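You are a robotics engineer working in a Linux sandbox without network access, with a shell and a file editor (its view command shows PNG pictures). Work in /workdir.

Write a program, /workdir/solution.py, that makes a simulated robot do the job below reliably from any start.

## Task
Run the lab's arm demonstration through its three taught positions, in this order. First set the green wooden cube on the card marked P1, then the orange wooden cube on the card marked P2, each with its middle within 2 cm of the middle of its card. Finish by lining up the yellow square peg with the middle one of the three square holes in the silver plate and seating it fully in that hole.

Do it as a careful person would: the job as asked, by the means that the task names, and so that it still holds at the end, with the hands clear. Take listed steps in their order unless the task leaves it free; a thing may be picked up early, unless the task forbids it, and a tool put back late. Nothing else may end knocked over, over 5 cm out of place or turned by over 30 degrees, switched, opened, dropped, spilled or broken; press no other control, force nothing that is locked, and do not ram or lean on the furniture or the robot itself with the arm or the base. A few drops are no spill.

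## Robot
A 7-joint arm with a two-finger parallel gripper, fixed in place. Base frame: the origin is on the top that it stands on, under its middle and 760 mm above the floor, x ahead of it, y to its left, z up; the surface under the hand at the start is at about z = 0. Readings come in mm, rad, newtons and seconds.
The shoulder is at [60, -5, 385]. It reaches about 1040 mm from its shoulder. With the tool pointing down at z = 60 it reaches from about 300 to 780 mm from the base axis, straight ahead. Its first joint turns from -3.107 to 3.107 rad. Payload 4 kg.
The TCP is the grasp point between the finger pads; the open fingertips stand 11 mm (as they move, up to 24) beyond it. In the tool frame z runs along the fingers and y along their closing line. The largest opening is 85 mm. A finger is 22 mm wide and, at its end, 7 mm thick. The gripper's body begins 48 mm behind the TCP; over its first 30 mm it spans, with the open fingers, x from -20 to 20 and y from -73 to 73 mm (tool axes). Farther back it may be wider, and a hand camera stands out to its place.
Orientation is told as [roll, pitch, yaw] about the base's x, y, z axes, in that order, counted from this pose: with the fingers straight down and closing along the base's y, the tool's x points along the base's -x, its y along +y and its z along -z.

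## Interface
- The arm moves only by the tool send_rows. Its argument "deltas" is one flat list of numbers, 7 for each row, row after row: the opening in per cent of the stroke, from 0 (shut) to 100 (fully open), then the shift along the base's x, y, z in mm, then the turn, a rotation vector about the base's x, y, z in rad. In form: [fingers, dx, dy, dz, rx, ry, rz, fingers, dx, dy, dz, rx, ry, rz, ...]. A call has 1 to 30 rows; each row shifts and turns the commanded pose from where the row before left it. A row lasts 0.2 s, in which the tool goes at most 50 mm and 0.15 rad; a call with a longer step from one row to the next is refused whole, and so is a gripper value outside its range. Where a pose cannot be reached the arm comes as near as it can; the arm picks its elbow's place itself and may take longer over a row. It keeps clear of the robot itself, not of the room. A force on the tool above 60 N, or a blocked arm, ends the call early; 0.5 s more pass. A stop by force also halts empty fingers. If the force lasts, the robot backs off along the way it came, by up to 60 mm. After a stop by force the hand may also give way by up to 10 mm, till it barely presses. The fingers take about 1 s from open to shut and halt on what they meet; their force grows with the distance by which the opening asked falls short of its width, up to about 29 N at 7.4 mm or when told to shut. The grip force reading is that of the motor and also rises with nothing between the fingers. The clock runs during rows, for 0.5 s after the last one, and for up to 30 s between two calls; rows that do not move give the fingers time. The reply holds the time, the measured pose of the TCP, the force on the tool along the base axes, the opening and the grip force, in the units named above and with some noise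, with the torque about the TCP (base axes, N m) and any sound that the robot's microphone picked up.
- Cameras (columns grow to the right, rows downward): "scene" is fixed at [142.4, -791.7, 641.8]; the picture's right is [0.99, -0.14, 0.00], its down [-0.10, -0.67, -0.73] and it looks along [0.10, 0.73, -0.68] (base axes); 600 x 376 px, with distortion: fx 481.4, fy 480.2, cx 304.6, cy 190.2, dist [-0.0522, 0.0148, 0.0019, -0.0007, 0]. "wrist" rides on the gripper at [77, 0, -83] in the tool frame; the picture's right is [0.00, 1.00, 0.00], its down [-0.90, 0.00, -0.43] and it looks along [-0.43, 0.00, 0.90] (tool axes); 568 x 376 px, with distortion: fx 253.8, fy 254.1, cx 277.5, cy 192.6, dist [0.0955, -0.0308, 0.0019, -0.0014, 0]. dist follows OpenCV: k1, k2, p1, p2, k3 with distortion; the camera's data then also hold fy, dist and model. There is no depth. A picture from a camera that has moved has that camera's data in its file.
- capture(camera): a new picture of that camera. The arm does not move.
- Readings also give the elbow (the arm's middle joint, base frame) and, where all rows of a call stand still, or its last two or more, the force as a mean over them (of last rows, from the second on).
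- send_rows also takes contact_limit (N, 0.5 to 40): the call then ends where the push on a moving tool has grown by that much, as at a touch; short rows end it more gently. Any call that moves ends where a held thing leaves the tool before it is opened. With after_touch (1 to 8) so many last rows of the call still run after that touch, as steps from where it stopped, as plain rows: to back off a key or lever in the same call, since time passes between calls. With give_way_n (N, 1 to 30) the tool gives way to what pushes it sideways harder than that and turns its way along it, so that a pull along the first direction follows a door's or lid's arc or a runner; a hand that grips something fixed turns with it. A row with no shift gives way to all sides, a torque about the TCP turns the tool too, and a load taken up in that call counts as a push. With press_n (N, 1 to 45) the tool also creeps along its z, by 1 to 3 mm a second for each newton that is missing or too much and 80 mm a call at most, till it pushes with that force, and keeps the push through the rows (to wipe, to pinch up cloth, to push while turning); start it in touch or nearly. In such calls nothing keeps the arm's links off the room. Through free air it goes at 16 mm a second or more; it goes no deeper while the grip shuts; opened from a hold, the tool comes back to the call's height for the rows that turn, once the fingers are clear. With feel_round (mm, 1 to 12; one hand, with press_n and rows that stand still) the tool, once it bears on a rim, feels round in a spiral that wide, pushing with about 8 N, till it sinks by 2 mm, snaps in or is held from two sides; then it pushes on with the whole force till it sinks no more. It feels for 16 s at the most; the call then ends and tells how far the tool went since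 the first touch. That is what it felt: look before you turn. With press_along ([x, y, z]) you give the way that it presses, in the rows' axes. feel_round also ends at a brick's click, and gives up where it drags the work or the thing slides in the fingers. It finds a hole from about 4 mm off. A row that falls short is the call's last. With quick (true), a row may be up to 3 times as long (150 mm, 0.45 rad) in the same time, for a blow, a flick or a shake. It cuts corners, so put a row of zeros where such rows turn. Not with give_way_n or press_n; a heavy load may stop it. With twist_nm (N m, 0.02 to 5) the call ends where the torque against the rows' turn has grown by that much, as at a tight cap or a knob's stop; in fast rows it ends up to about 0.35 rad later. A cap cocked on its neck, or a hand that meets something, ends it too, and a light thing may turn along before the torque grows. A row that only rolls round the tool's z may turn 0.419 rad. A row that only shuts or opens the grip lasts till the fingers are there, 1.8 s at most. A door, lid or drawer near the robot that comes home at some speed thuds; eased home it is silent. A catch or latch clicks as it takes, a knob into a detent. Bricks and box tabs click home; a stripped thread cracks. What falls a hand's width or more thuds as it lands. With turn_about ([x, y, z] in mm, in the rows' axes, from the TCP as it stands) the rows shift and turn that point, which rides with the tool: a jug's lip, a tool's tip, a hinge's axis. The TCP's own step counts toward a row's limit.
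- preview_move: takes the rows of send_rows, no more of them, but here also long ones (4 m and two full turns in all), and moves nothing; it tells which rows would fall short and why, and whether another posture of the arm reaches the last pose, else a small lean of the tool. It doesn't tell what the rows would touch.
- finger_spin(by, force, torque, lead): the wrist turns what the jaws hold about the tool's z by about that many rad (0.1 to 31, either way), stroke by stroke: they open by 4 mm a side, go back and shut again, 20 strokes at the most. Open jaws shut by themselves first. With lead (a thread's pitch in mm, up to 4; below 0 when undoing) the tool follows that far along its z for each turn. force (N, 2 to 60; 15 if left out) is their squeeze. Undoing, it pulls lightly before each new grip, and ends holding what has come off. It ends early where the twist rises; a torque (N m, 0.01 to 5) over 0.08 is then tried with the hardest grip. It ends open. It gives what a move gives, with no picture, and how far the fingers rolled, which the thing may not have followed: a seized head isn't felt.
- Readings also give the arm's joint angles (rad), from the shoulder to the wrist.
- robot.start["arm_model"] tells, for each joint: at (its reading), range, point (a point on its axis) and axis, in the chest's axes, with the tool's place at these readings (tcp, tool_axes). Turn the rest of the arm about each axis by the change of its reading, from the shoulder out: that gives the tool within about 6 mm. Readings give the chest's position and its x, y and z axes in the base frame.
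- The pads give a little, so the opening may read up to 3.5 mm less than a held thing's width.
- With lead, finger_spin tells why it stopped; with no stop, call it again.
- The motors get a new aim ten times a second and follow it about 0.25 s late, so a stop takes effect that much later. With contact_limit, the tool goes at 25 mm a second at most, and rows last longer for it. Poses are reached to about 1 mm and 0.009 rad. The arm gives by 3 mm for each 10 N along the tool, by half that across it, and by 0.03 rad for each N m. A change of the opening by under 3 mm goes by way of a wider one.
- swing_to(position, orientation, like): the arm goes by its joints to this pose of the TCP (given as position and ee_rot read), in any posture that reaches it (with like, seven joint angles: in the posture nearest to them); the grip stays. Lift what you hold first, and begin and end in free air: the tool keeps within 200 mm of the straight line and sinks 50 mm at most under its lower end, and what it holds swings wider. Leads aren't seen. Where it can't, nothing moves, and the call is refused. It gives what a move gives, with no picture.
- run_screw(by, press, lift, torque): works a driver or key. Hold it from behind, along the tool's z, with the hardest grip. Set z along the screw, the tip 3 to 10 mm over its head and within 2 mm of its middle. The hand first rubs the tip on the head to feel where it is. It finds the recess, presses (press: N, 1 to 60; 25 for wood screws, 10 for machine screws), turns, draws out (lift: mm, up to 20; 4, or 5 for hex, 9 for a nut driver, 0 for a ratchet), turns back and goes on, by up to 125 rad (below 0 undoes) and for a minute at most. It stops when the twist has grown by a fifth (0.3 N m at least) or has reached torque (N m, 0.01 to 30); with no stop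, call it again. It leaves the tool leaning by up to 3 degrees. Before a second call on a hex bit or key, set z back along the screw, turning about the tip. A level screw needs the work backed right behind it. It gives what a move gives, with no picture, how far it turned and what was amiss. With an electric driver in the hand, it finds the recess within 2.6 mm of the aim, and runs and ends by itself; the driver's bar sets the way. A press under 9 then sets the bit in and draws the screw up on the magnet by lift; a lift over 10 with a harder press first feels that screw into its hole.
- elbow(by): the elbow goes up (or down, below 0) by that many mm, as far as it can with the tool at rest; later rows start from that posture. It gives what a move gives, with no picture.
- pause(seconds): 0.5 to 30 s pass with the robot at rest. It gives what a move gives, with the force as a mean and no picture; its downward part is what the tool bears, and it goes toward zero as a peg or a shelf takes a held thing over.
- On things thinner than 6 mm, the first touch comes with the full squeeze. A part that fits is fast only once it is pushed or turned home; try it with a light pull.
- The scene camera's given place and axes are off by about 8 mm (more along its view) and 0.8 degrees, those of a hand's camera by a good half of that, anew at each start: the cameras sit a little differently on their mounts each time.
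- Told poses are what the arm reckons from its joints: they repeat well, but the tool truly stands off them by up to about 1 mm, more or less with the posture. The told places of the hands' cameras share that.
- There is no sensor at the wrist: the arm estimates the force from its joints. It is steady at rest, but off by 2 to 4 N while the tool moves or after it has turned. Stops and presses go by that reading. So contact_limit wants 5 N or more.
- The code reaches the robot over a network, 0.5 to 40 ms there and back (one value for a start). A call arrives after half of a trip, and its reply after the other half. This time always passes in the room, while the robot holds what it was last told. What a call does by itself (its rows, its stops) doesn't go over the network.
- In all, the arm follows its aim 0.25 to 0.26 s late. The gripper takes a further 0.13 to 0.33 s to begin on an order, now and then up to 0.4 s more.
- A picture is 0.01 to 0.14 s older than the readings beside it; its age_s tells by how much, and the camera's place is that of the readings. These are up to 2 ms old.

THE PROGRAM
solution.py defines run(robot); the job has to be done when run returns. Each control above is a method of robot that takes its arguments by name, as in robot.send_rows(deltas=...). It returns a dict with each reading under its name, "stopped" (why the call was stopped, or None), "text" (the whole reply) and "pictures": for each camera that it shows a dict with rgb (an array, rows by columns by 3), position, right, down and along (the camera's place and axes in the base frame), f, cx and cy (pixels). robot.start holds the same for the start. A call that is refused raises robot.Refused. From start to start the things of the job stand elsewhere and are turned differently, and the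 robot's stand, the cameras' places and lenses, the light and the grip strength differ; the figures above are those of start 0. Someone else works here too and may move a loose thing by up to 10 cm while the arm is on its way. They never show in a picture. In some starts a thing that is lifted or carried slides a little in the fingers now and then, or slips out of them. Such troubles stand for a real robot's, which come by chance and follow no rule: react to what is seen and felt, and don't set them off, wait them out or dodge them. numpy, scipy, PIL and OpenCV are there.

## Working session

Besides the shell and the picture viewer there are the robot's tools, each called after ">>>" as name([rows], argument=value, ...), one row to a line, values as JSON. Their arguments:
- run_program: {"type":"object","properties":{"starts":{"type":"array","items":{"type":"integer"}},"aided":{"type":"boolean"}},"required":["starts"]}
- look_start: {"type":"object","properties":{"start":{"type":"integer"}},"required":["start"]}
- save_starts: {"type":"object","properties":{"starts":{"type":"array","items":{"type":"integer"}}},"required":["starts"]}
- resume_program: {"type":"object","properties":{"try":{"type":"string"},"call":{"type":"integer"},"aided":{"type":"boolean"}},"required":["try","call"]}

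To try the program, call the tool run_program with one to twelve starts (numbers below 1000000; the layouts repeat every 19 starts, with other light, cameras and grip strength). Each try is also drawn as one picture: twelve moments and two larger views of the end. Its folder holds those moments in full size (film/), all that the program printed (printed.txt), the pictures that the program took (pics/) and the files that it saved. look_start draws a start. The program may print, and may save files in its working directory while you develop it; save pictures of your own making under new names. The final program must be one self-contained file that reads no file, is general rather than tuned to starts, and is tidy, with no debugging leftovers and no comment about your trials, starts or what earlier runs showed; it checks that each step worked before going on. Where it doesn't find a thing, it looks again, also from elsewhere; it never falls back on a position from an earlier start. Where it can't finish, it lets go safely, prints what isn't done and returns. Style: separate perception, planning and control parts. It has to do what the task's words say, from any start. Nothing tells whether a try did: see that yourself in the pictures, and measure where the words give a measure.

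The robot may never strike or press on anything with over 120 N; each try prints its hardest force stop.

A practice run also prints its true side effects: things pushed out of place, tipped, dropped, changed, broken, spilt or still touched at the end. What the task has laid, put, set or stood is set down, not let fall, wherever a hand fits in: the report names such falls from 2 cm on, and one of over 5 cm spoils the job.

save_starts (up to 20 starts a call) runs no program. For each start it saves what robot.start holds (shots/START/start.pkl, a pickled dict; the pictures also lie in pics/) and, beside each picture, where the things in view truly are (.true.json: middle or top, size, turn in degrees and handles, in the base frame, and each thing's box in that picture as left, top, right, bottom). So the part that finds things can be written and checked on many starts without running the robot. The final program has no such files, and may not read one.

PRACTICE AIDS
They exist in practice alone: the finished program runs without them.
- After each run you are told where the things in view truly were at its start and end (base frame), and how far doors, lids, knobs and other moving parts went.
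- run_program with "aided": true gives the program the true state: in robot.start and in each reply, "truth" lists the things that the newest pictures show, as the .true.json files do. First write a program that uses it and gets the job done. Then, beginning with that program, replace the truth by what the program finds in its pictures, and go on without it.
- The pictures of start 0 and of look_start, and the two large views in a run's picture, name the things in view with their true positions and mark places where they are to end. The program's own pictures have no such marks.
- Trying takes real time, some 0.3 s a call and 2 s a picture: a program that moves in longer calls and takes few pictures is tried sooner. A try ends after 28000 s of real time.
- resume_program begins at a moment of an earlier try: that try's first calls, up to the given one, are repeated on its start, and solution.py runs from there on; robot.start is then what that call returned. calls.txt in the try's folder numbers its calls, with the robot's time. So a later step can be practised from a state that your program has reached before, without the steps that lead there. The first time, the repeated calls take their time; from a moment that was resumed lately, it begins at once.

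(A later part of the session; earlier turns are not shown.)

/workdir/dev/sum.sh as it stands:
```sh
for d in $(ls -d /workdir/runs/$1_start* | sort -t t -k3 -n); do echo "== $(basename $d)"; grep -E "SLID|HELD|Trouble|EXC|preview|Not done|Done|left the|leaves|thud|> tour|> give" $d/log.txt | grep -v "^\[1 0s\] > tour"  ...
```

>>> run_program(starts=[100,101,102,103,104,105,106,107,108,109,110,111], aided=true)

```text
start 100: the program ran to its end; ended at 145 s after 108 calls; force stops 0; side effects: none; picture: runs/017_start100/film.png
truly, at the start (base frame, mm): wooden cube middle [146.0, -230.0, 20.0], turned 45.0 degrees; first taught point top [74.0, -265.0, 0.0], turned -45.0 degrees; wooden cube middle [329.0, -194.0, 20.0], turned 42.0 degrees; second taught point top [145.0, -336.0, 0.0], turned -45.0 degrees; square peg middle [351.0, -319.0, 38.0], turned -59.0 degrees; medium square hole top [280.0, -421.0, 6.0], turned -45.0 degrees
truly, at the end (base frame, mm): wooden cube middle [76.0, -265.0, 20.0], turned 45.0 degrees; first taught point top [74.0, -265.0, 0.0], turned -45.0 degrees; wooden cube middle [146.0, -336.0, 20.0], turned 45.0 degrees; second taught point top [145.0, -336.0, 0.0], turned -45.0 degrees; square peg middle [280.0, -421.0, 44.0], turned -135.0 degrees; medium square hole top [280.0, -421.0, 6.0], turned -45.0 degrees; square peg middle [429.0, -172.0, 38.0], turned -54.0 degrees; square peg middle [528.0, -271.0, 38.0], turned -40.0 degrees; servo button middle [465.0, -595.0, 54.0], slid to -0.0 (shut 0.0, open 4.0); console power switch middle [519.0, -548.0, 61.0], turned to 0.0 degrees (shut 0.0, open 90.0)
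truly, parts that move: servo button slides from 0 (shut) to 4 (open) mm: -0 at the start, -0 to -0 on the way, -0 at the end; console power switch turns from 0 (shut) to 90 (open) degrees: 0 at the start, 0 to 0 on the way, 0 at the end; upright button slides from 0 (shut) to 4 (open) mm: -0 at the start, -0 to -0 on the way, -0 at the end; joint selector turns from -68 (shut) to 68 (open) degrees: -67.5 at the start, -67.5 to -67.5 on the way, -67.5 at the end

start 101: the program ran to its end; ended at 385 s after 313 calls; force stops 1, the hardest at 60 N; side effects: none; picture: runs/017_start101/film.png
truly, at the start (base frame, mm): wooden cube middle [213.0, -84.0, 20.0], turned 4.0 degrees; first taught point top [74.0, -265.0, 0.0], turned -45.0 degrees; wooden cube middle [422.0, -273.0, 20.0], turned 64.0 degrees; second taught point top [145.0, -336.0, 0.0], turned -45.0 degrees; square peg middle [383.0, -363.0, 38.0], turned 15.0 degrees; medium square hole top [280.0, -421.0, 6.0], turned -45.0 degrees; square peg middle [332.0, -311.0, 38.0], turned -54.0 degrees; square peg middle [431.0, -410.0, 38.0], turned -40.0 degrees; servo button middle [465.0, -595.0, 54.0], slid to -0.0 (shut 0.0, open 4.0); console power switch middle [519.0, -548.0, 61.0], turned to 0.0 degrees (shut 0.0, open 90.0); hex key middle [516.0, -445.0, 3.0], turned 35.0 degrees; upright button middle [501.0, -631.0, 54.0], slid to -0.0 (shut 0.0, open 4.0); joint selector middle [568.0, -603.0, 61.0], turned to -67.5 degrees (shut -68.0, open 68.0); run button middle [538.0, -668.0, 54.0], slid to -0.0 (shut 0.0, open 4.0); cross screwdriver middle [615.0, -367.0, 15.0], turned -25.0 degrees
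truly, at the end (base frame, mm): wooden cube middle [76.0, -266.0, 20.0], turned -45.0 degrees; first taught point top [74.0, -265.0, 0.0], turned -45.0 degrees; wooden cube middle [145.0, -336.0, 20.0], turned 45.0 degrees; second taught point top [145.0, -336.0, 0.0], turned -45.0 degrees; square peg middle [280.0, -421.0, 44.0], turned 135.0 degrees; medium square hole top [280.0, -421.0, 6.0], turned -45.0 degrees; square peg middle [332.0, -311.0, 38.0], turned -54.0 degrees; square peg middle [431.0, -410.0, 38.0], turned -40.0 degrees; servo button middle [465.0, -595.0, 54.0], slid to -0.0 (shut 0.0, open 4.0); hex key middle [516.0, -445.0, 3.0], turned 35.0 degrees; console power switch middle [519.0, -548.0, 61.0], turned to 0.0 degrees (shut 0.0, open 90.0)
truly, parts that move: servo button slides from 0 (shut) to 4 (open) mm: -0 at the start, -0 to -0 on the way, -0 at the end; console power switch turns from 0 (shut) to 90 (open) degrees: 0 at the start, 0 to 0 on the way, 0 at the end; upright button slides from 0 (shut) to 4 (open) mm: -0 at the start, -0 to -0 on the way, -0 at the end; joint selector turns from -68 (shut) to 68 (open) degrees: -67.5 at the start, -67.5 to -67.5 on the way, -67.5 at the end; run button slides from 0 (shut) to 4 (open) mm: -0 at the start, -0 to -0 on the way, -0 at the end

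start 102: the program ran to its end; ended at 208 s after 151 calls; force stops 0; side effects: none; picture: runs/017_start102/film.png
truly, at the start (base frame, mm): wooden cube middle [169.0, 71.0, 20.0], turned -42.0 degrees; first taught point top [145.0, -194.0, 0.0], turned -45.0 degrees; wooden cube middle [390.0, -131.0, 20.0], turned -62.0 degrees; second taught point top [216.0, -265.0, 0.0], turned -45.0 degrees; square peg middle [279.0, -256.0, 38.0], turned -46.0 degrees; medium square hole top [351.0, -351.0, 6.0], turned -45.0 degrees
truly, at the end (base frame, mm): wooden cube middle [146.0, -196.0, 20.0], turned -135.0 degrees; first taught point top [145.0, -194.0, 0.0], turned -45.0 degrees; wooden cube middle [217.0, -266.0, 20.0], turned -90.0 degrees; second taught point top [216.0, -265.0, 0.0], turned -45.0 degrees; square peg middle [351.0, -351.0, 44.0], turned -45.0 degrees; medium square hole top [351.0, -351.0, 6.0], turned -45.0 degrees; square peg middle [311.0, -148.0, 38.0], turned -54.0 degrees; square peg middle [410.0, -247.0, 38.0], turned -40.0 degrees; hex key middle [495.0, -283.0, 3.0], turned 35.0 degrees; cross screwdriver middle [594.0, -205.0, 15.0], turned -25.0 degrees
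truly, parts that move: servo button slides from 0 (shut) to 4 (open) mm: -0 at the start, -0 to -0 on the way, -0 at the end; console power switch turns from 0 (shut) to 90 (open) degrees: 0 at the start, 0 to 0 on the way, 0 at the end; upright button slides from 0 (shut) to 4 (open) mm: -0 at the start, -0 to -0 on the way, -0 at the end; flywheel guard turns from 0 (shut) to 92 (open) degrees: -0 at the start, -0 to -0 on the way, -0 at the end; flywheel turns from 0 (shut) to 360 (open) degrees: 0 at the start, 0 to 0 on the way, 0 at the end; rig speed dial turns from -50 (shut) to 50 (open) degrees: -50 at the start, -50 to -50 on the way, -50 at the end

start 103: the program ran to its end; ended at 160 s after 107 calls; force stops 0; side effects: none; picture: runs/017_start103/film.png
truly, at the start (base frame, mm): wooden cube middle [-150.0, 86.0, 20.0], turned 79.0 degrees; first taught point top [4.0, -194.0, 0.0], turned -45.0 degrees; wooden cube middle [114.0, -200.0, 20.0], turned 85.0 degrees; second taught point top [74.0, -265.0, 0.0], turned -45.0 degrees; square peg middle [274.0, -108.0, 38.0], turned -174.0 degrees; medium square hole top [209.0, -351.0, 6.0], turned -45.0 degrees
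truly, at the end (base frame, mm): wooden cube middle [3.0, -195.0, 20.0], turned 150.0 degrees; first taught point top [4.0, -194.0, 0.0], turned -45.0 degrees; wooden cube middle [74.0, -266.0, 20.0], turned 135.0 degrees; second taught point top [74.0, -265.0, 0.0], turned -45.0 degrees; square peg middle [209.0, -351.0, 44.0], turned -135.0 degrees; medium square hole top [209.0, -351.0, 6.0], turned -45.0 degrees; square peg middle [178.0, -157.0, 38.0], turned -54.0 degrees; square peg middle [277.0, -256.0, 38.0], turned -40.0 degrees; hex key middle [362.0, -291.0, 3.0], turned 35.0 degrees; cross screwdriver middle [461.0, -213.0, 15.0], turned -25.0 degrees; servo button middle [394.0, -524.0, 54.0], slid to -0.0 (shut 0.0, open 4.0); console power switch middle [449.0, -478.0, 61.0], turned to 0.0 degrees (shut 0.0, open 90.0)
truly, parts that move: servo button slides from 0 (shut) to 4 (open) mm: -0 at the start, -0 to -0 on the way, -0 at the end; console power switch turns from 0 (shut) to 90 (open) degrees: 0 at the start, 0 to 0 on the way, 0 at the end; upright button slides from 0 (shut) to 4 (open) mm: -0 at the start, -0 to -0 on the way, -0 at the end; joint selector turns from -68 (shut) to 68 (open) degrees: -67.5 at the start, -67.5 to -67.5 on the way, -67.5 at the end; run button slides from 0 (shut) to 4 (open) mm: -0 at the start, -0 to -0 on the way, -0 at the end; rig speed dial turns from -50 (shut) to 50 (open) degrees: -50 at the start, -50 to -50 on the way, -50 at the end; flywheel guard turns from 0 (shut) to 92 (open) degrees: -0 at the start, -0 to -0 on the way, -0 at the end; flywheel turns from 0 (shut) to 360 (open) degrees: 0 at the start, 0 to 0 on the way, 0 at the end

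start 104: the program ran to its end; ended at 149 s after 106 calls; force stops 0; side effects: none; picture: runs/017_start104/film.png
truly, at the start (base frame, mm): wooden cube middle [296.0, -284.0, 20.0], turned -127.0 degrees; first taught point top [74.0, -265.0, 0.0], turned -45.0 degrees; wooden cube middle [404.0, -336.0, 20.0], turned 125.0 degrees; second taught point top [145.0, -336.0, 0.0], turned -45.0 degrees; square peg middle [317.0, -336.0, 38.0], turned -54.0 degrees; medium square hole top [280.0, -421.0, 6.0], turned -45.0 degrees; square peg middle [389.0, -212.0, 38.0], turned -54.0 degrees
truly, at the end (base frame, mm): wooden cube middle [75.0, -264.0, 20.0], turned -45.0 degrees; first taught point top [74.0, -265.0, 0.0], turned -45.0 degrees; wooden cube middle [145.0, -336.0, 20.0], turned 44.0 degrees; second taught point top [145.0, -336.0, 0.0], turned -45.0 degrees; square peg middle [280.0, -421.0, 44.0], turned -45.0 degrees; medium square hole top [280.0, -421.0, 6.0], turned -45.0 degrees; square peg middle [389.0, -212.0, 38.0], turned -54.0 degrees; square peg middle [488.0, -311.0, 38.0], turned -40.0 degrees; servo button middle [465.0, -595.0, 54.0], slid to -0.0 (shut 0.0, open 4.0); console power switch middle [519.0, -548.0, 61.0], turned to 0.0 degrees (shut 0.0, open 90.0)
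truly, parts that move: servo button slides from 0 (shut) to 4 (open) mm: -0 at the start, -0 to -0 on the way, -0 at the end; console power switch turns from 0 (shut) to 90 (open) degrees: 0 at the start, 0 to 0 on the way, 0 at the end; upright button slides from 0 (shut) to 4 (open) mm: -0 at the start, -0 to -0 on the way, -0 at the end; joint selector turns from -68 (shut) to 68 (open) degrees: -67.5 at the start, -67.5 to -67.5 on the way, -67.5 at the end

start 105: the program ran to its end; ended at 170 s after 134 calls; force stops 0; side effects: none; picture: runs/017_start105/film.png
truly, at the start (base frame, mm): wooden cube middle [186.0, -244.0, 20.0], turned -133.0 degrees; first taught point top [74.0, -265.0, 0.0], turned -45.0 degrees; wooden cube middle [290.0, -322.0, 20.0], turned -113.0 degrees; second taught point top [145.0, -336.0, 0.0], turned -45.0 degrees; square peg middle [436.0, -269.0, 38.0], turned 83.0 degrees; medium square hole top [280.0, -421.0, 6.0], turned -45.0 degrees
truly, at the end (base frame, mm): wooden cube middle [74.0, -266.0, 20.0], turned -135.0 degrees; first taught point top [74.0, -265.0, 0.0], turned -45.0 degrees; wooden cube middle [145.0, -336.0, 20.0], turned -45.0 degrees; second taught point top [145.0, -336.0, 0.0], turned -45.0 degrees; square peg middle [280.0, -421.0, 44.0], turned 44.0 degrees; medium square hole top [280.0, -421.0, 6.0], turned -45.0 degrees; square peg middle [429.0, -172.0, 38.0], turned -54.0 degrees; square peg middle [528.0, -271.0, 38.0], turned -40.0 degrees; servo button middle [465.0, -595.0, 54.0], slid to -0.0 (shut 0.0, open 4.0); console power switch middle [519.0, -548.0, 61.0], turned to 0.0 degrees (shut 0.0, open 90.0)
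truly, parts that move: servo button slides from 0 (shut) to 4 (open) mm: -0 at the start, -0 to -0 on the way, -0 at the end; console power switch turns from 0 (shut) to 90 (open) degrees: 0 at the start, 0 to 0 on the way, 0 at the end; upright button slides from 0 (shut) to 4 (open) mm: -0 at the start, -0 to -0 on the way, -0 at the end; joint selector turns from -68 (shut) to 68 (open) degrees: -67.5 at the start, -67.5 to -67.5 on the way, -67.5 at the end

start 106: the program ran to its end; ended at 178 s after 118 calls; force stops 0; side effects: none; picture: runs/017_start106/film.png
truly, at the start (base frame, mm): wooden cube middle [138.0, -224.0, 20.0], turned 69.0 degrees; first taught point top [74.0, -265.0, 0.0], turned -45.0 degrees; wooden cube middle [363.0, -310.0, 20.0], turned -36.0 degrees; second taught point top [145.0, -336.0, 0.0], turned -45.0 degrees; square peg middle [427.0, -263.0, 38.0], turned -26.0 degrees; medium square hole top [280.0, -421.0, 6.0], turned -45.0 degrees; servo button middle [465.0, -595.0, 54.0], slid to -0.0 (shut 0.0, open 4.0); console power switch middle [519.0, -548.0, 61.0], turned to 0.0 degrees (shut 0.0, open 90.0); square peg middle [398.0, -203.0, 38.0], turned -54.0 degrees; square peg middle [497.0, -302.0, 38.0], turned -40.0 degrees; upright button middle [501.0, -631.0, 54.0], slid to -0.0 (shut 0.0, open 4.0); joint selector middle [568.0, -603.0, 61.0], turned to -67.5 degrees (shut -68.0, open 68.0)
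truly, at the end (base frame, mm): wooden cube middle [75.0, -267.0, 20.0], turned 45.0 degrees; first taught point top [74.0, -265.0, 0.0], turned -45.0 degrees; wooden cube middle [145.0, -337.0, 20.0], turned 46.0 degrees; second taught point top [145.0, -336.0, 0.0], turned -45.0 degrees; square peg middle [280.0, -421.0, 44.0], turned 45.0 degrees; medium square hole top [280.0, -421.0, 6.0], turned -45.0 degrees; square peg middle [398.0, -203.0, 38.0], turned -54.0 degrees; square peg middle [497.0, -302.0, 38.0], turned -40.0 degrees; servo button middle [465.0, -595.0, 54.0], slid to -0.0 (shut 0.0, open 4.0); console power switch middle [519.0, -548.0, 61.0], turned to 0.0 degrees (shut 0.0, open 90.0)
truly, parts that move: servo button slides from 0 (shut) to 4 (open) mm: -0 at the start, -0 to -0 on the way, -0 at the end; console power switch turns from 0 (shut) to 90 (open) degrees: 0 at the start, 0 to 0 on the way, 0 at the end; upright button slides from 0 (shut) to 4 (open) mm: -0 at the start, -0 to -0 on the way, -0 at the end; joint selector turns from -68 (shut) to 68 (open) degrees: -67.5 at the start, -67.5 to -67.5 on the way, -67.5 at the end; run button slides from 0 (shut) to 4 (open) mm: -0 at the start, -0 to -0 on the way, -0 at the end

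start 107: the program ran to its end; ended at 159 s after 110 calls; force stops 0; side effects: none; picture: runs/017_start107/film.png
truly, at the start (base frame, mm): wooden cube middle [123.0, -153.0, 20.0], turned 3.0 degrees; first taught point top [74.0, -265.0, 0.0], turned -45.0 degrees; wooden cube middle [399.0, -235.0, 20.0], turned -149.0 degrees; second taught point top [145.0, -336.0, 0.0], turned -45.0 degrees; square peg middle [447.0, -279.0, 38.0], turned 3.0 degrees; medium square hole top [280.0, -421.0, 6.0], turned -45.0 degrees; servo button middle [465.0, -595.0, 54.0], slid to -0.0 (shut 0.0, open 4.0); console power switch middle [519.0, -549.0, 61.0], turned to 0.0 degrees (shut 0.0, open 90.0); upright button middle [501.0, -632.0, 54.0], slid to -0.0 (shut 0.0, open 4.0); joint selector middle [568.0, -603.0, 61.0], turned to -67.5 degrees (shut -68.0, open 68.0); square peg middle [522.0, -277.0, 38.0], turned -40.0 degrees; run button middle [537.0, -668.0, 54.0], slid to -0.0 (shut 0.0, open 4.0); square peg middle [423.0, -178.0, 38.0], turned -54.0 degrees; marker pen middle [354.0, -778.0, 9.0], turned -45.0 degrees; park button middle [574.0, -704.0, 54.0], slid to -0.0 (shut 0.0, open 4.0); jog minus button middle [610.0, -660.0, 54.0], slid to -0.0 (shut 0.0, open 4.0)
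truly, at the end (base frame, mm): wooden cube middle [75.0, -267.0, 20.0], turned 45.0 degrees; first taught point top [74.0, -265.0, 0.0], turned -45.0 degrees; wooden cube middle [145.0, -336.0, 20.0], turned -135.0 degrees; second taught point top [145.0, -336.0, 0.0], turned -45.0 degrees; square peg middle [280.0, -421.0, 44.0], turned 46.0 degrees; medium square hole top [280.0, -421.0, 6.0], turned -45.0 degrees; square peg middle [423.0, -178.0, 38.0], turned -54.0 degrees; servo button middle [465.0, -595.0, 54.0], slid to -0.0 (shut 0.0, open 4.0); console power switch middle [519.0, -549.0, 61.0], turned to 0.0 degrees (shut 0.0, open 90.0)
truly, parts that move: servo button slides from 0 (shut) to 4 (open) mm: -0 at the start, -0 to -0 on the way, -0 at the end; console power switch turns from 0 (shut) to 90 (open) degrees: 0 at the start, 0 to 0 on the way, 0 at the end; upright button slides from 0 (shut) to 4 (open) mm: -0 at the start, -0 to -0 on the way, -0 at the end; joint selector turns from -68 (shut) to 68 (open) degrees: -67.5 at the start, -67.5 to -67.5 on the way, -67.5 at the end; run button slides from 0 (shut) to 4 (open) mm: -0 at the start, -0 to -0 on the way, -0 at the end; park button slides from 0 (shut) to 4 (open) mm: -0 at the start, -0 to -0 on the way, -0 at the end; jog minus button slides from 0 (shut) to 4 (open) mm: -0 at the start, -0 to -0 on the way, -0 at the end; teaching arm upper jaw slides from 0 (shut) to 11 (open) mm: 0 at the start, 0 to 0 on the way, 0 at the end

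start 108: the program ran to its end; ended at 141 s after 100 calls; force stops 0; side effects: none; picture: runs/017_start108/film.png
truly, at the start (base frame, mm): wooden cube middle [50.0, -176.0, 20.0], turned -135.0 degrees; first taught point top [74.0, -265.0, 0.0], turned -45.0 degrees; wooden cube middle [221.0, -250.0, 20.0], turned -136.0 degrees; second taught point top [145.0, -336.0, 0.0], turned -45.0 degrees; square peg middle [395.0, -272.0, 38.0], turned -97.0 degrees; medium square hole top [280.0, -421.0, 6.0], turned -45.0 degrees
truly, at the end (base frame, mm): wooden cube middle [74.0, -266.0, 20.0], turned -135.0 degrees; first taught point top [74.0, -265.0, 0.0], turned -45.0 degrees; wooden cube middle [146.0, -337.0, 20.0], turned -135.0 degrees; second taught point top [145.0, -336.0, 0.0], turned -45.0 degrees; square peg middle [280.0, -421.0, 44.0], turned -135.0 degrees; medium square hole top [280.0, -421.0, 6.0], turned -45.0 degrees; square peg middle [378.0, -223.0, 38.0], turned -54.0 degrees; square peg middle [477.0, -322.0, 38.0], turned -40.0 degrees
truly, parts that move: servo button slides from 0 (shut) to 4 (open) mm: -0 at the start, -0 to -0 on the way, -0 at the end; console power switch turns from 0 (shut) to 90 (open) degrees: 0 at the start, 0 to 0 on the way, 0 at the end; upright button slides from 0 (shut) to 4 (open) mm: -0 at the start, -0 to -0 on the way, -0 at the end; joint selector turns from -68 (shut) to 68 (open) degrees: -67.5 at the start, -67.5 to -67.5 on the way, -67.5 at the end

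start 109: the program ran to its end; ended at 161 s after 118 calls; force stops 0; side effects: none; picture: runs/017_start109/film.png
truly, at the start (base frame, mm): wooden cube middle [-49.0, -215.0, 20.0], turned 58.0 degrees; first taught point top [74.0, -265.0, 0.0], turned -45.0 degrees; wooden cube middle [171.0, -279.0, 20.0], turned 8.0 degrees; second taught point top [145.0, -336.0, 0.0], turned -45.0 degrees; square peg middle [310.0, -337.0, 38.0], turned -30.0 degrees; medium square hole top [280.0, -421.0, 6.0], turned -45.0 degrees; square peg middle [377.0, -356.0, 38.0], turned -40.0 degrees; square peg middle [278.0, -257.0, 38.0], turned -54.0 degrees; servo button middle [465.0, -595.0, 54.0], slid to -0.0 (shut 0.0, open 4.0); console power switch middle [519.0, -549.0, 61.0], turned to 0.0 degrees (shut 0.0, open 90.0); upright button middle [501.0, -632.0, 54.0], slid to -0.0 (shut 0.0, open 4.0); hex key middle [462.0, -391.0, 3.0], turned 35.0 degrees; marker pen middle [354.0, -778.0, 9.0], turned -45.0 degrees; marker pen middle [297.0, -834.0, 9.0], turned -45.0 degrees; run button middle [537.0, -668.0, 54.0], slid to -0.0 (shut 0.0, open 4.0); joint selector middle [568.0, -603.0, 61.0], turned to -67.5 degrees (shut -68.0, open 68.0)
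truly, at the end (base frame, mm): wooden cube middle [73.0, -266.0, 20.0], turned 45.0 degrees; first taught point top [74.0, -265.0, 0.0], turned -45.0 degrees; wooden cube middle [145.0, -335.0, 20.0], turned -30.0 degrees; second taught point top [145.0, -336.0, 0.0], turned -45.0 degrees; square peg middle [280.0, -421.0, 44.0], turned 45.0 degrees; medium square hole top [280.0, -421.0, 6.0], turned -45.0 degrees; square peg middle [278.0, -257.0, 38.0], turned -54.0 degrees; square peg middle [377.0, -356.0, 38.0], turned -40.0 degrees; servo button middle [465.0, -595.0, 54.0], slid to -0.0 (shut 0.0, open 4.0)
truly, parts that move: servo button slides from 0 (shut) to 4 (open) mm: -0 at the start, -0 to -0 on the way, -0 at the end; console power switch turns from 0 (shut) to 90 (open) degrees: 0 at the start, 0 to 0 on the way, 0 at the end; upright button slides from 0 (shut) to 4 (open) mm: -0 at the start, -0 to -0 on the way, -0 at the end; run button slides from 0 (shut) to 4 (open) mm: -0 at the start, -0 to -0 on the way, -0 at the end; joint selector turns from -68 (shut) to 68 (open) degrees: -67.5 at the start, -67.5 to -67.5 on the way, -67.5 at the end

start 110: the program ran to its end; ended at 131 s after 98 calls; force stops 0; side effects: none; picture: runs/017_start110/film.png
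truly, at the start (base frame, mm): wooden cube middle [182.0, -197.0, 20.0], turned -66.0 degrees; first taught point top [74.0, -265.0, 0.0], turned -45.0 degrees; wooden cube middle [271.0, -138.0, 20.0], turned 132.0 degrees; second taught point top [145.0, -336.0, 0.0], turned -45.0 degrees; square peg middle [318.0, -316.0, 38.0], turned 90.0 degrees; medium square hole top [280.0, -421.0, 6.0], turned -45.0 degrees
truly, at the end (base frame, mm): wooden cube middle [74.0, -266.0, 20.0], turned -45.0 degrees; first taught point top [74.0, -265.0, 0.0], turned -45.0 degrees; wooden cube middle [145.0, -336.0, 20.0], turned 135.0 degrees; second taught point top [145.0, -336.0, 0.0], turned -45.0 degrees; square peg middle [280.0, -421.0, 44.0], turned 46.0 degrees; medium square hole top [280.0, -421.0, 6.0], turned -45.0 degrees; square peg middle [389.0, -212.0, 38.0], turned -54.0 degrees; square peg middle [488.0, -311.0, 38.0], turned -40.0 degrees; console power switch middle [519.0, -548.0, 61.0], turned to 0.0 degrees (shut 0.0, open 90.0)
truly, parts that move: servo button slides from 0 (shut) to 4 (open) mm: -0 at the start, -0 to -0 on the way, -0 at the end; console power switch turns from 0 (shut) to 90 (open) degrees: 0 at the start, 0 to 0 on the way, 0 at the end; upright button slides from 0 (shut) to 4 (open) mm: -0 at the start, -0 to -0 on the way, -0 at the end

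start 111: the program ran to its end; ended at 195 s after 147 calls; force stops 0; side effects: none; picture: runs/017_start111/film.png
truly, at the start (base frame, mm): wooden cube middle [186.0, -33.0, 20.0], turned 23.0 degrees; first taught point top [74.0, -265.0, 0.0], turned -45.0 degrees; wooden cube middle [244.0, -228.0, 20.0], turned 78.0 degrees; second taught point top [145.0, -336.0, 0.0], turned -45.0 degrees; square peg middle [432.0, -299.0, 38.0], turned -147.0 degrees; medium square hole top [280.0, -421.0, 6.0], turned -45.0 degrees; servo button middle [465.0, -595.0, 54.0], slid to -0.0 (shut 0.0, open 4.0); console power switch middle [519.0, -548.0, 61.0], turned to 0.0 degrees (shut 0.0, open 90.0); upright button middle [501.0, -631.0, 54.0], slid to -0.0 (shut 0.0, open 4.0); square peg middle [548.0, -251.0, 38.0], turned -40.0 degrees; square peg middle [449.0, -152.0, 38.0], turned -54.0 degrees; joint selector middle [568.0, -603.0, 61.0], turned to -67.5 degrees (shut -68.0, open 68.0); run button middle [538.0, -668.0, 54.0], slid to -0.0 (shut 0.0, open 4.0); jog minus button middle [610.0, -660.0, 54.0], slid to -0.0 (shut 0.0, open 4.0); hex key middle [633.0, -286.0, 3.0], turned 35.0 degrees; park button middle [574.0, -704.0, 54.0], slid to -0.0 (shut 0.0, open 4.0)
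truly, at the end (base frame, mm): wooden cube middle [75.0, -265.0, 20.0], turned 15.0 degrees; first taught point top [74.0, -265.0, 0.0], turned -45.0 degrees; wooden cube middle [145.0, -336.0, 20.0], turned 135.0 degrees; second taught point top [145.0, -336.0, 0.0], turned -45.0 degrees; square peg middle [280.0, -422.0, 44.0], turned 135.0 degrees; medium square hole top [280.0, -421.0, 6.0], turned -45.0 degrees; square peg middle [449.0, -152.0, 38.0], turned -54.0 degrees; servo button middle [465.0, -595.0, 54.0], slid to -0.0 (shut 0.0, open 4.0); square peg middle [548.0, -251.0, 38.0], turned -40.0 degrees; console power switch middle [519.0, -548.0, 61.0], turned to 0.0 degrees (shut 0.0, open 90.0)
truly, parts that move: servo button slides from 0 (shut) to 4 (open) mm: -0 at the start, -0 to -0 on the way, -0 at the end; console power switch turns from 0 (shut) to 90 (open) degrees: 0 at the start, 0 to 0 on the way, 0 at the end; upright button slides from 0 (shut) to 4 (open) mm: -0 at the start, -0 to -0 on the way, -0 at the end; joint selector turns from -68 (shut) to 68 (open) degrees: -67.5 at the start, -67.5 to -67.5 on the way, -67.5 at the end; run button slides from 0 (shut) to 4 (open) mm: -0 at the start, -0 to -0 on the way, -0 at the end; jog minus button slides from 0 (shut) to 4 (open) mm: -0 at the start, -0 to -0 on the way, -0 at the end; park button slides from 0 (shut) to 4 (open) mm: -0 at the start, -0 to -0 on the way, -0 at the end; flywheel turns from 0 (shut) to 360 (open) degrees: 0 at the start, 0 to 0 on the way, 0 at the end
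```

```bash
cd /workdir/dev; sh sum.sh 017 150 30
```

```text
== 017_start100
[20 34s] Trouble: the green cube is no longer where it was
[108 145s] Done: both cubes are on their cards and the peg is seated.
== 017_start101
[27 45s] SLID [-1.4 -0.  12.6] change [-0.9 -0.   3.1] 0.0 world [211.7 -84.1  33.8] bottom 13.7
[57 84s] SLID [ 0.3 -1.  22.8] change [ 0.3 -1.  15.9] -2.4 world [ 424.1 -274.5   19.8] bottom -1.1
[63 90s] SLID [-2.9 -0.7 39.1] change [-3.6  0.3 16.5] 0.0 world [ 277.3 -231.3   20. ] bottom -0.6
[72 100s] Trouble: the orange cube is not yet in its place
[116 155s] SLID [-0.4 -0.1 60.4] change [ 0.  -0.1 40.1] -9.7 world [ 349.  -386.5   41.6] bottom 2.1
[118 156s]       ! 3 [349.2, -386.7, 101.8] [0.0, 0.001, 1.482] 0.0 [0.2, -0.3, 2.0] stopped in row 1: the held thing left the tool; the commanded pos
[118 156s] Trouble: the block has left the fingers
[137 179s] SLID [-11.3  -1.5  57.9] change [-9.8 -1.5 31.4] -6.5 world [ 333.3 -389.4   49.6] bottom 10.6
[140 184s] SLID [-10.7  -0.7  60.4] change [0.6 0.8 2.5] 3.9 world [ 333.5 -391.3   51. ] bottom 12.5
[142 186s]       ! 4 [332.5, -391.4, 114.6] [0.0, 0.189, 2.227] 0.0 [-0.7, 1.6, 0.2] stopped in row 4: the held thing left the tool; the commanded pos
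[142 186s] Trouble: the block has left the fingers
[160 208s] SLID [ 1.2 -1.5  1. ] change [ 1.4 -1.5 -2.9] 19.2 world [ 278.8 -329.4   61.4] bottom 42.4
[162 212s] Trouble: the block has left the fingers
[181 234s] SLID [ 0.5 -1.1  6.7] change [ 0.2 -1.1 -2.5] -7.3 world [ 274.7 -266.4   33. ] bottom 16.2
[184 238s] SLID [ 1.2 -1.   9. ] change [0.7 0.1 2.3] 8.6 world [ 314.8 -220.9   35. ] bottom 14.4
[187 243s] SLID [-0.  -0.8  6.3] change [-1.2  0.2 -2.7] -8.6 world [ 349.9 -170.3   35.2] bottom 15.9
[190 248s] SLID [ 0.8 -1.1  9. ] change [ 0.8 -0.2  2.7] 8.5 world [ 352.2 -169.7   33.4] bottom 12.7
[193 254s] SLID [ 0.3 -1.   7.9] change [-0.5  0.  -1.1] -3.1 world [ 353.2 -172.4   35.4] bottom 15.9
[196 257s] SLID [ 0.3 -0.4  6.4] change [-0.   0.7 -1.5] -5.5 world [ 354.9 -172.    32.2] bottom 15.8
[199 259s] SLID [-2.5 -0.6  8.9] change [-2.8 -0.2  2.6] 0.0 world [ 354.9 -172.5   28.9] bottom 13.7
[206 265s] Trouble: the yellow peg does not reach the table
[217 274s] Trouble: the yellow peg does not reach the table
[228 282s] Trouble: the yellow peg does not reach the table
[239 291s] Trouble: the yellow peg does not reach the table
[267 331s] Trouble: the yellow peg is not yet in its place
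[284 349s] SLID [-0.7  0.  35.5] change [-0.6  0.  15.5] 0.0 world [ 359.2 -166.8   37.8] bottom 0.3
[313 385s] Done: both cubes are on their cards and the peg is seated.
== 017_start102
[30 55s] SLID [-4.2  1.1 22. ] change [1.6 0.3 2.7] -0.0 world [216.4  -4.4  33.1] bottom 13.1
[35 62s]       ! 10 [192.1, -171.0, 68.7] [0.002, -0.419, 2.564] 0.0 [0.9, 0.4, 0.5] stopped in row 10: the held thing left the tool; the commanded po
[35 62s] Trouble: the block has left the fingers
[84 125s] SLID [15.6  1.2 25.5] change [16.3  0.3 18.3] -0.0 world [ 238.  -353.5   18.8] bottom -1.3
[93 135s] Trouble: the orange cube is not yet in its place
[151 208s] Done: both cubes are on their cards and the peg is seated.
== 017_start103
[34 59s] SLID [-0.2  0.7  8.2] change [ 0.5  0.1 -1. ] -2.9 world [-132.6 -159.    36.1] bottom 14.9
[37 63s] SLID [-0.7  0.2  9.3] change [-0.5 -0.5  1.1] 3.2 world [ -40.4 -199.    35.9] bottom 15.1
[107 160s] Done: both cubes are on their cards and the peg is seated.
== 017_start104
[73 103s]    preview: would fall short: row 7, 8, 9, 10, 11, 12, 13, 14, 15, 16, 17, 18, 19 (row 7: joint 7 at its end (1 is at the shoulder); short b
[74 103s]    preview: would fall short: row 7, 8, 9, 10, 11, 12, 13, 14, 15, 16, 17, 18, 19 (row 7: joint 7 at its end (1 is at the shoulder); short b
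[106 149s] Done: both cubes are on their cards and the peg is seated.
== 017_start105
[54 79s] SLID [ 0.9 -1.2 23.2] change [ 1.8 -0.5 16.6] -2.8 world [ 208.8 -296.3   19.2] bottom -1.7
[84 115s] SLID [-6.5 -0.4 41.8] change [-6.4  0.6 16.1] 0.0 world [ 377.4 -340.9   37.7] bottom 0.1
[87 117s] SLID [-6.3 -0.5 54.3] change [ 0.2 -0.2 12.5] 0.0 world [ 378.3 -341.    40.8] bottom 3.3
[96 126s] Trouble: the yellow peg is not yet in its place
[116 147s] SLID [ 0.5 -0.4 24. ] change [-0.3  0.1  4.4] 0.0 world [ 280.6 -420.8   77.1] bottom 39.5
[134 169s] Done: both cubes are on their cards and the peg is seated.
== 017_start106
[20 35s] Trouble: the green cube is no longer where it was
[118 178s] Done: both cubes are on their cards and the peg is seated.
== 017_start107
[54 86s] SLID [ 2.6 -0.5 16.6] change [ 2.7 -0.5  8.9] -11.4 world [ 378.7 -249.5   46.4] bottom 22.8
[110 158s] Done: both cubes are on their cards and the peg is seated.
== 017_start108
[100 141s] Done: both cubes are on their cards and the peg is seated.
== 017_start109
[20 38s] Trouble: the green cube is no longer where it was
[41 62s] SLID [10.2  0.6 25. ] change [11.  -0.1 15.8] -0.0 world [  26.7 -280.2   18.9] bottom -1.2
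[71 99s] SLID [ 0.8 -0.7 22.7] change [ 0.5 -0.3 16.5] 0.0 world [ 154.8 -316.9   19.3] bottom -0.7
[104 136s] SLID [ 1.6 -0.3 28.6] change [0.6 0.2 2.5] -0.0 world [ 279.9 -420.6   79.2] bottom 41.7
[118 161s] Done: both cubes are on their cards and the peg is seated.
== 017_start110
[98 131s] Done: both cubes are on their cards and the peg is seated.
== 017_start111
[20 39s] Trouble: the green cube is no longer where it was
[45 74s] SLID [-21.3  -0.5  16.6] change [-21.5   0.    6.5] -2.8 world [ 153.4 -214.1   19.1] bottom -1.9
[57 85s] Trouble: the green cube is not yet in its place
[101 138s] SLID [ 0.2 -1.1 11.2] change [ 0.4 -0.1  4.3] 0.0 world [ 186.2 -305.5   31.6] bottom 11.6
[147 195s] Done: both cubes are on their cards and the peg is seated.
```

```bash
cd /workdir/dev; awk '{n=substr($1,2)+0; if(n>=104&&n<=270)print}' ../runs/017_start101/log.txt | sed -E "s/\[-?[0-9]\.[0-9]+, -?[0-9.]+, -?[0-9.]+, -?[0-9.]+, -?[0-9.]+, -?[0-9.]+, -?[0-9.]+\]$//" | cut -c1-165 | awk '{n=substr($1,2)+0; if(n<=208 || n>=238)print}'
```

```text
[104 141s]       . 18 [385.2, -362.9, 142.2] [-0.004, -0.001, 1.867] 85.1 [0.2, 0.5, 0.8] 
[107 145s]       . 3 [385.1, -362.9, 142.3] [-0.004, -0.001, 1.867] 60.5 [-0.7, 0.0, 1.3] 
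[108 148s]       . 12 [384.0, -362.9, 93.5] [-0.004, -0.001, 1.867] 60.5 [0.3, -0.8, 0.7] 
[110 150s]       . 9 [385.7, -363.0, 57.8] [0.005, 0.0, 1.876] 60.5 [1.7, 1.0, 0.8] 
[112 152s]       . 3 [385.7, -363.1, 57.8] [0.005, 0.0, 1.876] 30.1 [1.4, 1.0, 0.5] 
[113 152s]    truth ('peg30', (385, -362, 38), 17, 0)
[113 152s] > carry True
[115 155s]       . 11 [348.9, -386.8, 102.0] [0.0, 0.002, 1.48] 30.1 [1.6, 0.1, 1.0] 
[116 155s]    truth ('peg30', (347, -384, 39), -13, 7)
[116 155s] SLID [-0.4 -0.1 60.4] change [ 0.  -0.1 40.1] -9.7 world [ 349.  -386.5   41.6] bottom 2.1
[118 156s]       ! 3 [349.2, -386.7, 101.8] [0.0, 0.001, 1.482] 0.0 [0.2, -0.3, 2.0] stopped in row 1: the held thing left the tool; the commanded pose is now the me
[118 156s] Trouble: the block has left the fingers
[118 156s] > recover
[119 158s]       . 3 [349.2, -386.7, 101.8] [0.0, 0.001, 1.482] 14.1 [0.3, -0.3, 1.5] 
[120 160s]       . 9 [348.9, -386.8, 187.6] [0.0, 0.001, 1.482] 14.1 [-0.4, -1.8, -0.4] 
[121 160s]    truth ('peg30', (347, -382, 38), -13, 0)
[121 160s]    block yellow peg [ 346.9 -383.2   37.5] -12 doubt 7.5 scene
[122 160s] > pick_up yellow peg True
[124 164s]       . 3 [348.9, -386.7, 187.4] [0.0, 0.001, 1.482] 85.1 [-1.1, -0.5, -0.5] 
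[125 166s]       . 7 [350.2, -368.4, 148.0] [0.0, 0.139, 1.355] 85.1 [0.7, -0.2, 0.3] 
[128 170s]       . 3 [350.3, -368.5, 148.1] [0.0, 0.139, 1.355] 48.3 [1.4, -0.8, 0.0] 
[129 172s]       . 12 [349.0, -376.2, 98.7] [0.0, 0.14, 1.339] 48.3 [-0.9, -0.7, -0.3] 
[131 175s]       . 9 [348.1, -379.5, 63.8] [0.0, 0.14, 1.339] 48.3 [-1.3, 0.6, 0.7] 
[133 176s]       . 3 [348.1, -379.5, 63.9] [0.0, 0.14, 1.339] 30.1 [-1.8, 0.2, 0.7] 
[134 176s]    truth ('peg30', (348, -382, 38), -13, 0)
[134 176s] > carry True
[136 179s]       . 7 [330.8, -391.8, 108.5] [0.002, 0.139, 1.178] 29.6 [3.0, 1.7, 1.0] 
[137 179s]    truth ('peg30', (332, -389, 47), -21, 3)
[137 179s] SLID [-11.3  -1.5  57.9] change [-9.8 -1.5 31.4] -6.5 world [ 333.3 -389.4   49.6] bottom 10.6
[139 184s]       . 18 [329.8, -387.9, 112.1] [-0.003, 0.256, 2.227] 29.6 [0.1, 2.6, -2.1] 
[140 184s]    truth ('peg30', (332, -391, 51), 39, 4)
[140 184s] SLID [-10.7  -0.7  60.4] change [0.6 0.8 2.5] 3.9 world [ 333.5 -391.3   51. ] bottom 12.5
[142 186s]       ! 4 [332.5, -391.4, 114.6] [0.0, 0.189, 2.227] 0.0 [-0.7, 1.6, 0.2] stopped in row 4: the held thing left the tool; the commanded pose is now the me
[142 186s] Trouble: the block has left the fingers
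[142 186s] > recover
[143 187s]       . 3 [332.5, -391.3, 114.6] [0.0, 0.189, 2.227] 14.1 [-0.5, 1.6, 0.0] 
[144 189s]       . 9 [322.7, -378.3, 197.8] [0.0, 0.189, 2.227] 14.1 [-1.4, 4.5, -1.3] 
[145 189s]    truth ('peg30', (298, -347, 15), 42, 90)
[145 189s]    block yellow peg [ 297.7 -349.1   15. ] 132 doubt 15.8 scene
[146 189s] > pick_up yellow peg True
[148 193s]       . 3 [322.8, -378.2, 197.6] [0.0, 0.189, 2.227] 85.1 [-1.6, 3.0, -0.9] 
[149 198s]       . 21 [299.7, -346.6, 103.4] [0.0, 0.003, 0.716] 85.1 [0.9, -0.6, 2.2] 
[152 202s]       . 12 [298.4, -347.1, 54.6] [-0.002, -0.004, 0.724] 85.1 [-0.3, 1.1, -1.6] 
[154 204s]       . 9 [298.3, -346.3, 18.5] [-0.002, -0.004, 0.724] 85.1 [-0.7, -2.1, 1.6] 
[156 206s]       . 3 [298.3, -346.8, 18.9] [0.0, 0.002, 0.724] 74.9 [-0.1, 0.7, 4.4] 
[157 206s] > carry True
[159 208s]       . 6 [278.6, -327.5, 62.4] [0.0, 0.0, 0.783] 74.9 [0.0, 1.5, 1.3] 
[160 208s]    truth ('peg30', (278, -328, 58), 45, 90)
[160 208s] SLID [ 1.2 -1.5  1. ] change [ 1.4 -1.5 -2.9] 19.2 world [ 278.8 -329.4   61.4] bottom 42.4
[162 212s]       ! 11 [237.5, -241.7, 51.6] [-0.045, -0.039, 1.095] 40.8 [-1.7, -0.3, 7.1] stops so far: 1, the hardest at 60 N stopped in row 11: the force on the t
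[162 212s] Trouble: the block has left the fingers
[162 212s] > recover
[163 212s]       ! 9 [237.3, -241.7, 53.9] [-0.04, -0.037, 1.091] 0.0 [-2.1, 1.4, 7.2] stops so far: 1, the hardest at 60 N stopped in row 1: the force on the tool c
[164 215s]       ! 3 [237.4, -241.6, 54.3] [-0.039, -0.037, 1.092] 55.2 [-1.4, 1.0, 0.9] stops so far: 1, the hardest at 60 N
[165 217s]       ! 9 [235.8, -244.8, 136.8] [0.009, -0.04, 1.089] 55.2 [2.0, 1.5, -0.7] stops so far: 1, the hardest at 60 N
[166 217s]    truth ('peg30', (273, -267, 15), 61, 90)
[166 217s]    block yellow peg [ 273.4 -269.2   15. ] 151 doubt 6.3 scene
[167 217s] > pick_up yellow peg True
[169 220s]       ! 3 [235.8, -244.8, 136.7] [0.01, -0.04, 1.089] 85.1 [2.0, 2.0, -0.7] stops so far: 1, the hardest at 60 N
[170 224s]       ! 18 [303.4, -214.2, 87.6] [0.0, 0.698, 1.072] 85.1 [3.5, 0.9, -0.9] stops so far: 1, the hardest at 60 N
[173 228s]       ! 12 [288.2, -242.2, 49.7] [0.0, 0.696, 1.063] 85.1 [-0.5, 0.0, 0.9] stops so far: 1, the hardest at 60 N
[175 231s]       ! 9 [276.3, -262.3, 21.7] [0.0, 0.696, 1.061] 85.1 [-1.7, 0.3, -0.9] stops so far: 1, the hardest at 60 N
[177 232s]       ! 3 [275.9, -262.1, 21.9] [0.0, 0.698, 1.07] 74.9 [-1.1, -0.5, 0.4] stops so far: 1, the hardest at 60 N
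[178 232s]    truth ('peg30', (273, -267, 15), 62, 90)
[178 232s] > carry True
[180 234s]       ! 4 [276.0, -261.8, 37.8] [0.0, 0.696, 1.07] 74.9 [-0.2, -0.4, 0.2] stops so far: 1, the hardest at 60 N
[181 234s]    truth ('peg30', (273, -267, 31), 62, 90)
[181 234s] SLID [ 0.5 -1.1  6.7] change [ 0.2 -1.1 -2.5] -7.3 world [ 274.7 -266.4   33. ] bottom 16.2
[183 238s]       ! 14 [313.5, -218.8, 43.8] [0.0, 0.117, 1.693] 74.9 [-2.2, 2.1, -2.2] stops so far: 1, the hardest at 60 N
[184 238s]    truth ('peg30', (314, -220, 35), 97, 90)
[184 238s] SLID [ 1.2 -1.   9. ] change [0.7 0.1 2.3] 8.6 world [ 314.8 -220.9   35. ] bottom 14.4
[186 243s]       ! 18 [352.0, -168.1, 40.7] [0.007, 0.497, 0.551] 74.9 [-1.0, -1.3, 1.2] stops so far: 1, the hardest at 60 N
[187 243s]    truth ('peg30', (348, -170, 33), 32, 90)
[187 243s] SLID [-0.  -0.8  6.3] change [-1.2  0.2 -2.7] -8.6 world [ 349.9 -170.3   35.2] bottom 15.9
[189 248s]       ! 23 [352.0, -172.2, 42.1] [-0.002, -0.347, 1.946] 74.9 [-2.3, 1.9, -2.2] stops so far: 1, the hardest at 60 N
[190 248s]    truth ('peg30', (351, -169, 33), 112, 90)
[190 248s] SLID [ 0.8 -1.1  9. ] change [ 0.8 -0.2  2.7] 8.5 world [ 352.2 -169.7   33.4] bottom 12.7
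[192 254s]       ! 22 [355.0, -169.8, 42.7] [0.0, 0.347, 0.626] 74.9 [-1.0, -0.5, 1.1] stops so far: 1, the hardest at 60 N
[193 254s]    truth ('peg30', (352, -172, 34), 36, 90)
[193 254s] SLID [ 0.3 -1.   7.9] change [-0.5  0.  -1.1] -3.1 world [ 353.2 -172.4   35.4] bottom 15.9
[195 257s]       ! 12 [359.3, -171.7, 36.8] [0.002, 0.728, -0.002] 74.9 [-0.6, -0.9, 1.7] stops so far: 1, the hardest at 60 N
[196 257s]    truth ('peg30', (353, -172, 30), 0, 90)
[196 257s] SLID [ 0.3 -0.4  6.4] change [-0.   0.7 -1.5] -5.5 world [ 354.9 -172.    32.2] bottom 15.8
[198 259s]       ! 4 [359.8, -171.9, 36.8] [-0.005, 0.829, -0.007] 74.9 [0.4, -3.6, 0.5] stops so far: 1, the hardest at 60 N
[199 259s]    truth ('peg30', (353, -172, 27), 0, 90)
[199 259s] SLID [-2.5 -0.6  8.9] change [-2.8 -0.2  2.6] 0.0 world [ 354.9 -172.5   28.9] bottom 13.7
[200 259s] > set_down
[201 262s]       ! 10 [359.6, -171.9, 26.9] [0.002, 0.827, 0.002] 74.9 [-0.4, 1.5, 1.1] stops so far: 1, the hardest at 60 N stopped in row 8: the force on the tool 
[202 262s]    truth ('peg30', (353, -172, 17), 0, 90)
[202 262s]    held [-2.6 -0.4  8.6] change [-0.1  0.1 -0.4] -0.0 world [ 355.  -172.3   19.2] bottom 4.1
[203 263s]       ! 6 [359.7, -171.9, 26.9] [0.002, 0.827, 0.002] 74.9 [-0.3, 0.6, 0.3] stops so far: 1, the hardest at 60 N stopped in row 3: the force on the tool c
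[204 263s]    held [-2.5 -0.5  8.6] change [ 0.1 -0.1 -0. ] -0.0 world [ 355.1 -172.4   19.3] bottom 4.2
[205 265s]       ! 6 [359.8, -171.9, 26.9] [0.002, 0.827, 0.002] 74.9 [-0.5, -0.1, -0.6] stops so far: 1, the hardest at 60 N stopped in row 4: the force on the tool
[206 265s]    held [-2.5 -0.5  8.5] change [ 0. -0. -0.] -0.0 world [ 355.2 -172.4   19.3] bottom 4.2
[206 265s] Trouble: the yellow peg does not reach the table
[206 265s] > recover
[207 265s]    held [-2.5 -0.5  8.6] change [-0.1 -0.   0.1] -0.0 world [ 355.2 -172.4   19.2] bottom 4.1
[207 265s] > carry True
[238 291s]       ! 6 [360.0, -172.1, 26.8] [0.002, 0.827, 0.005] 74.9 [0.0, -0.4, 1.2] stops so far: 1, the hardest at 60 N stopped in row 3: the force on the tool c
[239 291s]    held [-2.  -0.4  8.4] change [-0.1  0.1  0.2] -0.0 world [ 355.1 -172.5   19.6] bottom 4.6
[239 291s] Trouble: the yellow peg does not reach the table
[239 291s] > recover
[240 291s]    held [-2.  -0.4  8.5] change [-0. -0.  0.] 0.0 world [ 355.1 -172.5   19.6] bottom 4.5
[241 294s]       ! 3 [359.9, -172.1, 26.8] [0.002, 0.827, 0.005] 85.1 [0.1, -0.5, 1.2] stops so far: 1, the hardest at 60 N
[242 296s]       ! 9 [422.3, -172.0, 84.2] [0.002, 0.825, 0.005] 85.1 [0.2, -0.5, 1.5] stops so far: 1, the hardest at 60 N
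[243 296s]    truth ('peg30', (353, -172, 15), 0, 90)
[244 296s]    block yellow peg [ 352.8 -172.4   15. ] 90 doubt 0.6 
[244 296s] > pick_up yellow peg True
[246 303s]       ! 28 [352.4, -106.3, 93.6] [-0.002, 0.7, 1.571] 85.1 [-2.8, 1.7, -2.0] stops so far: 1, the hardest at 60 N
[249 306s]       ! 3 [352.2, -106.3, 93.8] [-0.002, 0.7, 1.579] 60.5 [-2.8, 3.0, -1.8] stops so far: 1, the hardest at 60 N
[250 309s]       ! 12 [353.9, -136.4, 56.4] [-0.003, 0.691, 1.573] 60.5 [0.4, 0.4, 0.7] the forearm leant on something, up to 19 N stops so far: 1, the hardest at 60
[252 311s]       ! 9 [351.0, -162.5, 28.5] [0.005, 0.698, 1.576] 60.5 [0.8, -0.7, -2.5] the forearm leant on something, up to 18 N stops so far: 1, the hardest at 60
[254 313s]       ! 3 [351.6, -162.0, 28.1] [0.005, 0.705, 1.576] 30.1 [0.2, 0.0, -1.5] the upper arm leant on something, up to 5 N stops so far: 1, the hardest at 60
[255 313s]    truth ('peg30', (352, -173, 15), 0, 90)
[255 313s] > carry True
[257 318s]       ! 20 [359.0, -167.8, 70.7] [-0.002, -0.138, 2.414] 30.1 [-0.9, 0.2, -4.0] the forearm leant on something, up to 8 N stops so far: 1, the hardest at 
[258 318s]    truth ('peg30', (357, -166, 54), 48, 42)
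[258 318s]    held [ 0.8 -0.7 16.5] change [ 1.4 -0.7 -0.3] -0.0 world [ 358.4 -166.3   54.3] bottom 16.3
[260 323s]       ! 16 [370.4, -166.7, 64.6] [-0.008, -0.864, -3.135] 30.1 [-0.3, -1.4, -2.0] stops so far: 1, the hardest at 60 N
[261 323s]    truth ('peg30', (357, -167, 54), 90, 0)
[261 323s]    held [-0.4 -0.  16.7] change [-1.2  0.7  0.3] 0.0 world [ 357.4 -166.6   54. ] bottom 16.4
[262 323s] > set_down
[263 326s]       ! 12 [371.4, -167.1, 48.2] [0.009, -0.868, 3.135] 30.1 [0.6, 0.3, 1.1] stops so far: 1, the hardest at 60 N stopped in row 12: the force on the tool
[264 326s]    truth ('peg30', (358, -167, 38), 90, 0)
[264 326s]    held [-0.1 -0.2 16.4] change [ 0.3 -0.1 -0.3] -0.0 world [ 358.8 -167.    37.7] bottom 0.1
[265 328s]       ! 3 [371.4, -167.1, 48.1] [0.009, -0.868, 3.135] 54.1 [0.8, 0.8, 0.2] stops so far: 1, the hardest at 60 N
[266 331s]       ! 9 [436.2, -167.8, 103.4] [-0.003, -0.871, 3.135] 54.1 [-1.2, 0.7, -0.3] stops so far: 1, the hardest at 60 N
[267 331s]    block yellow peg [ 358.5 -167.1   37.5] -1 doubt 0.6 
[267 331s] Trouble: the yellow peg is not yet in its place
[267 331s] > recover
[269 331s] > pick_up yellow peg True
```

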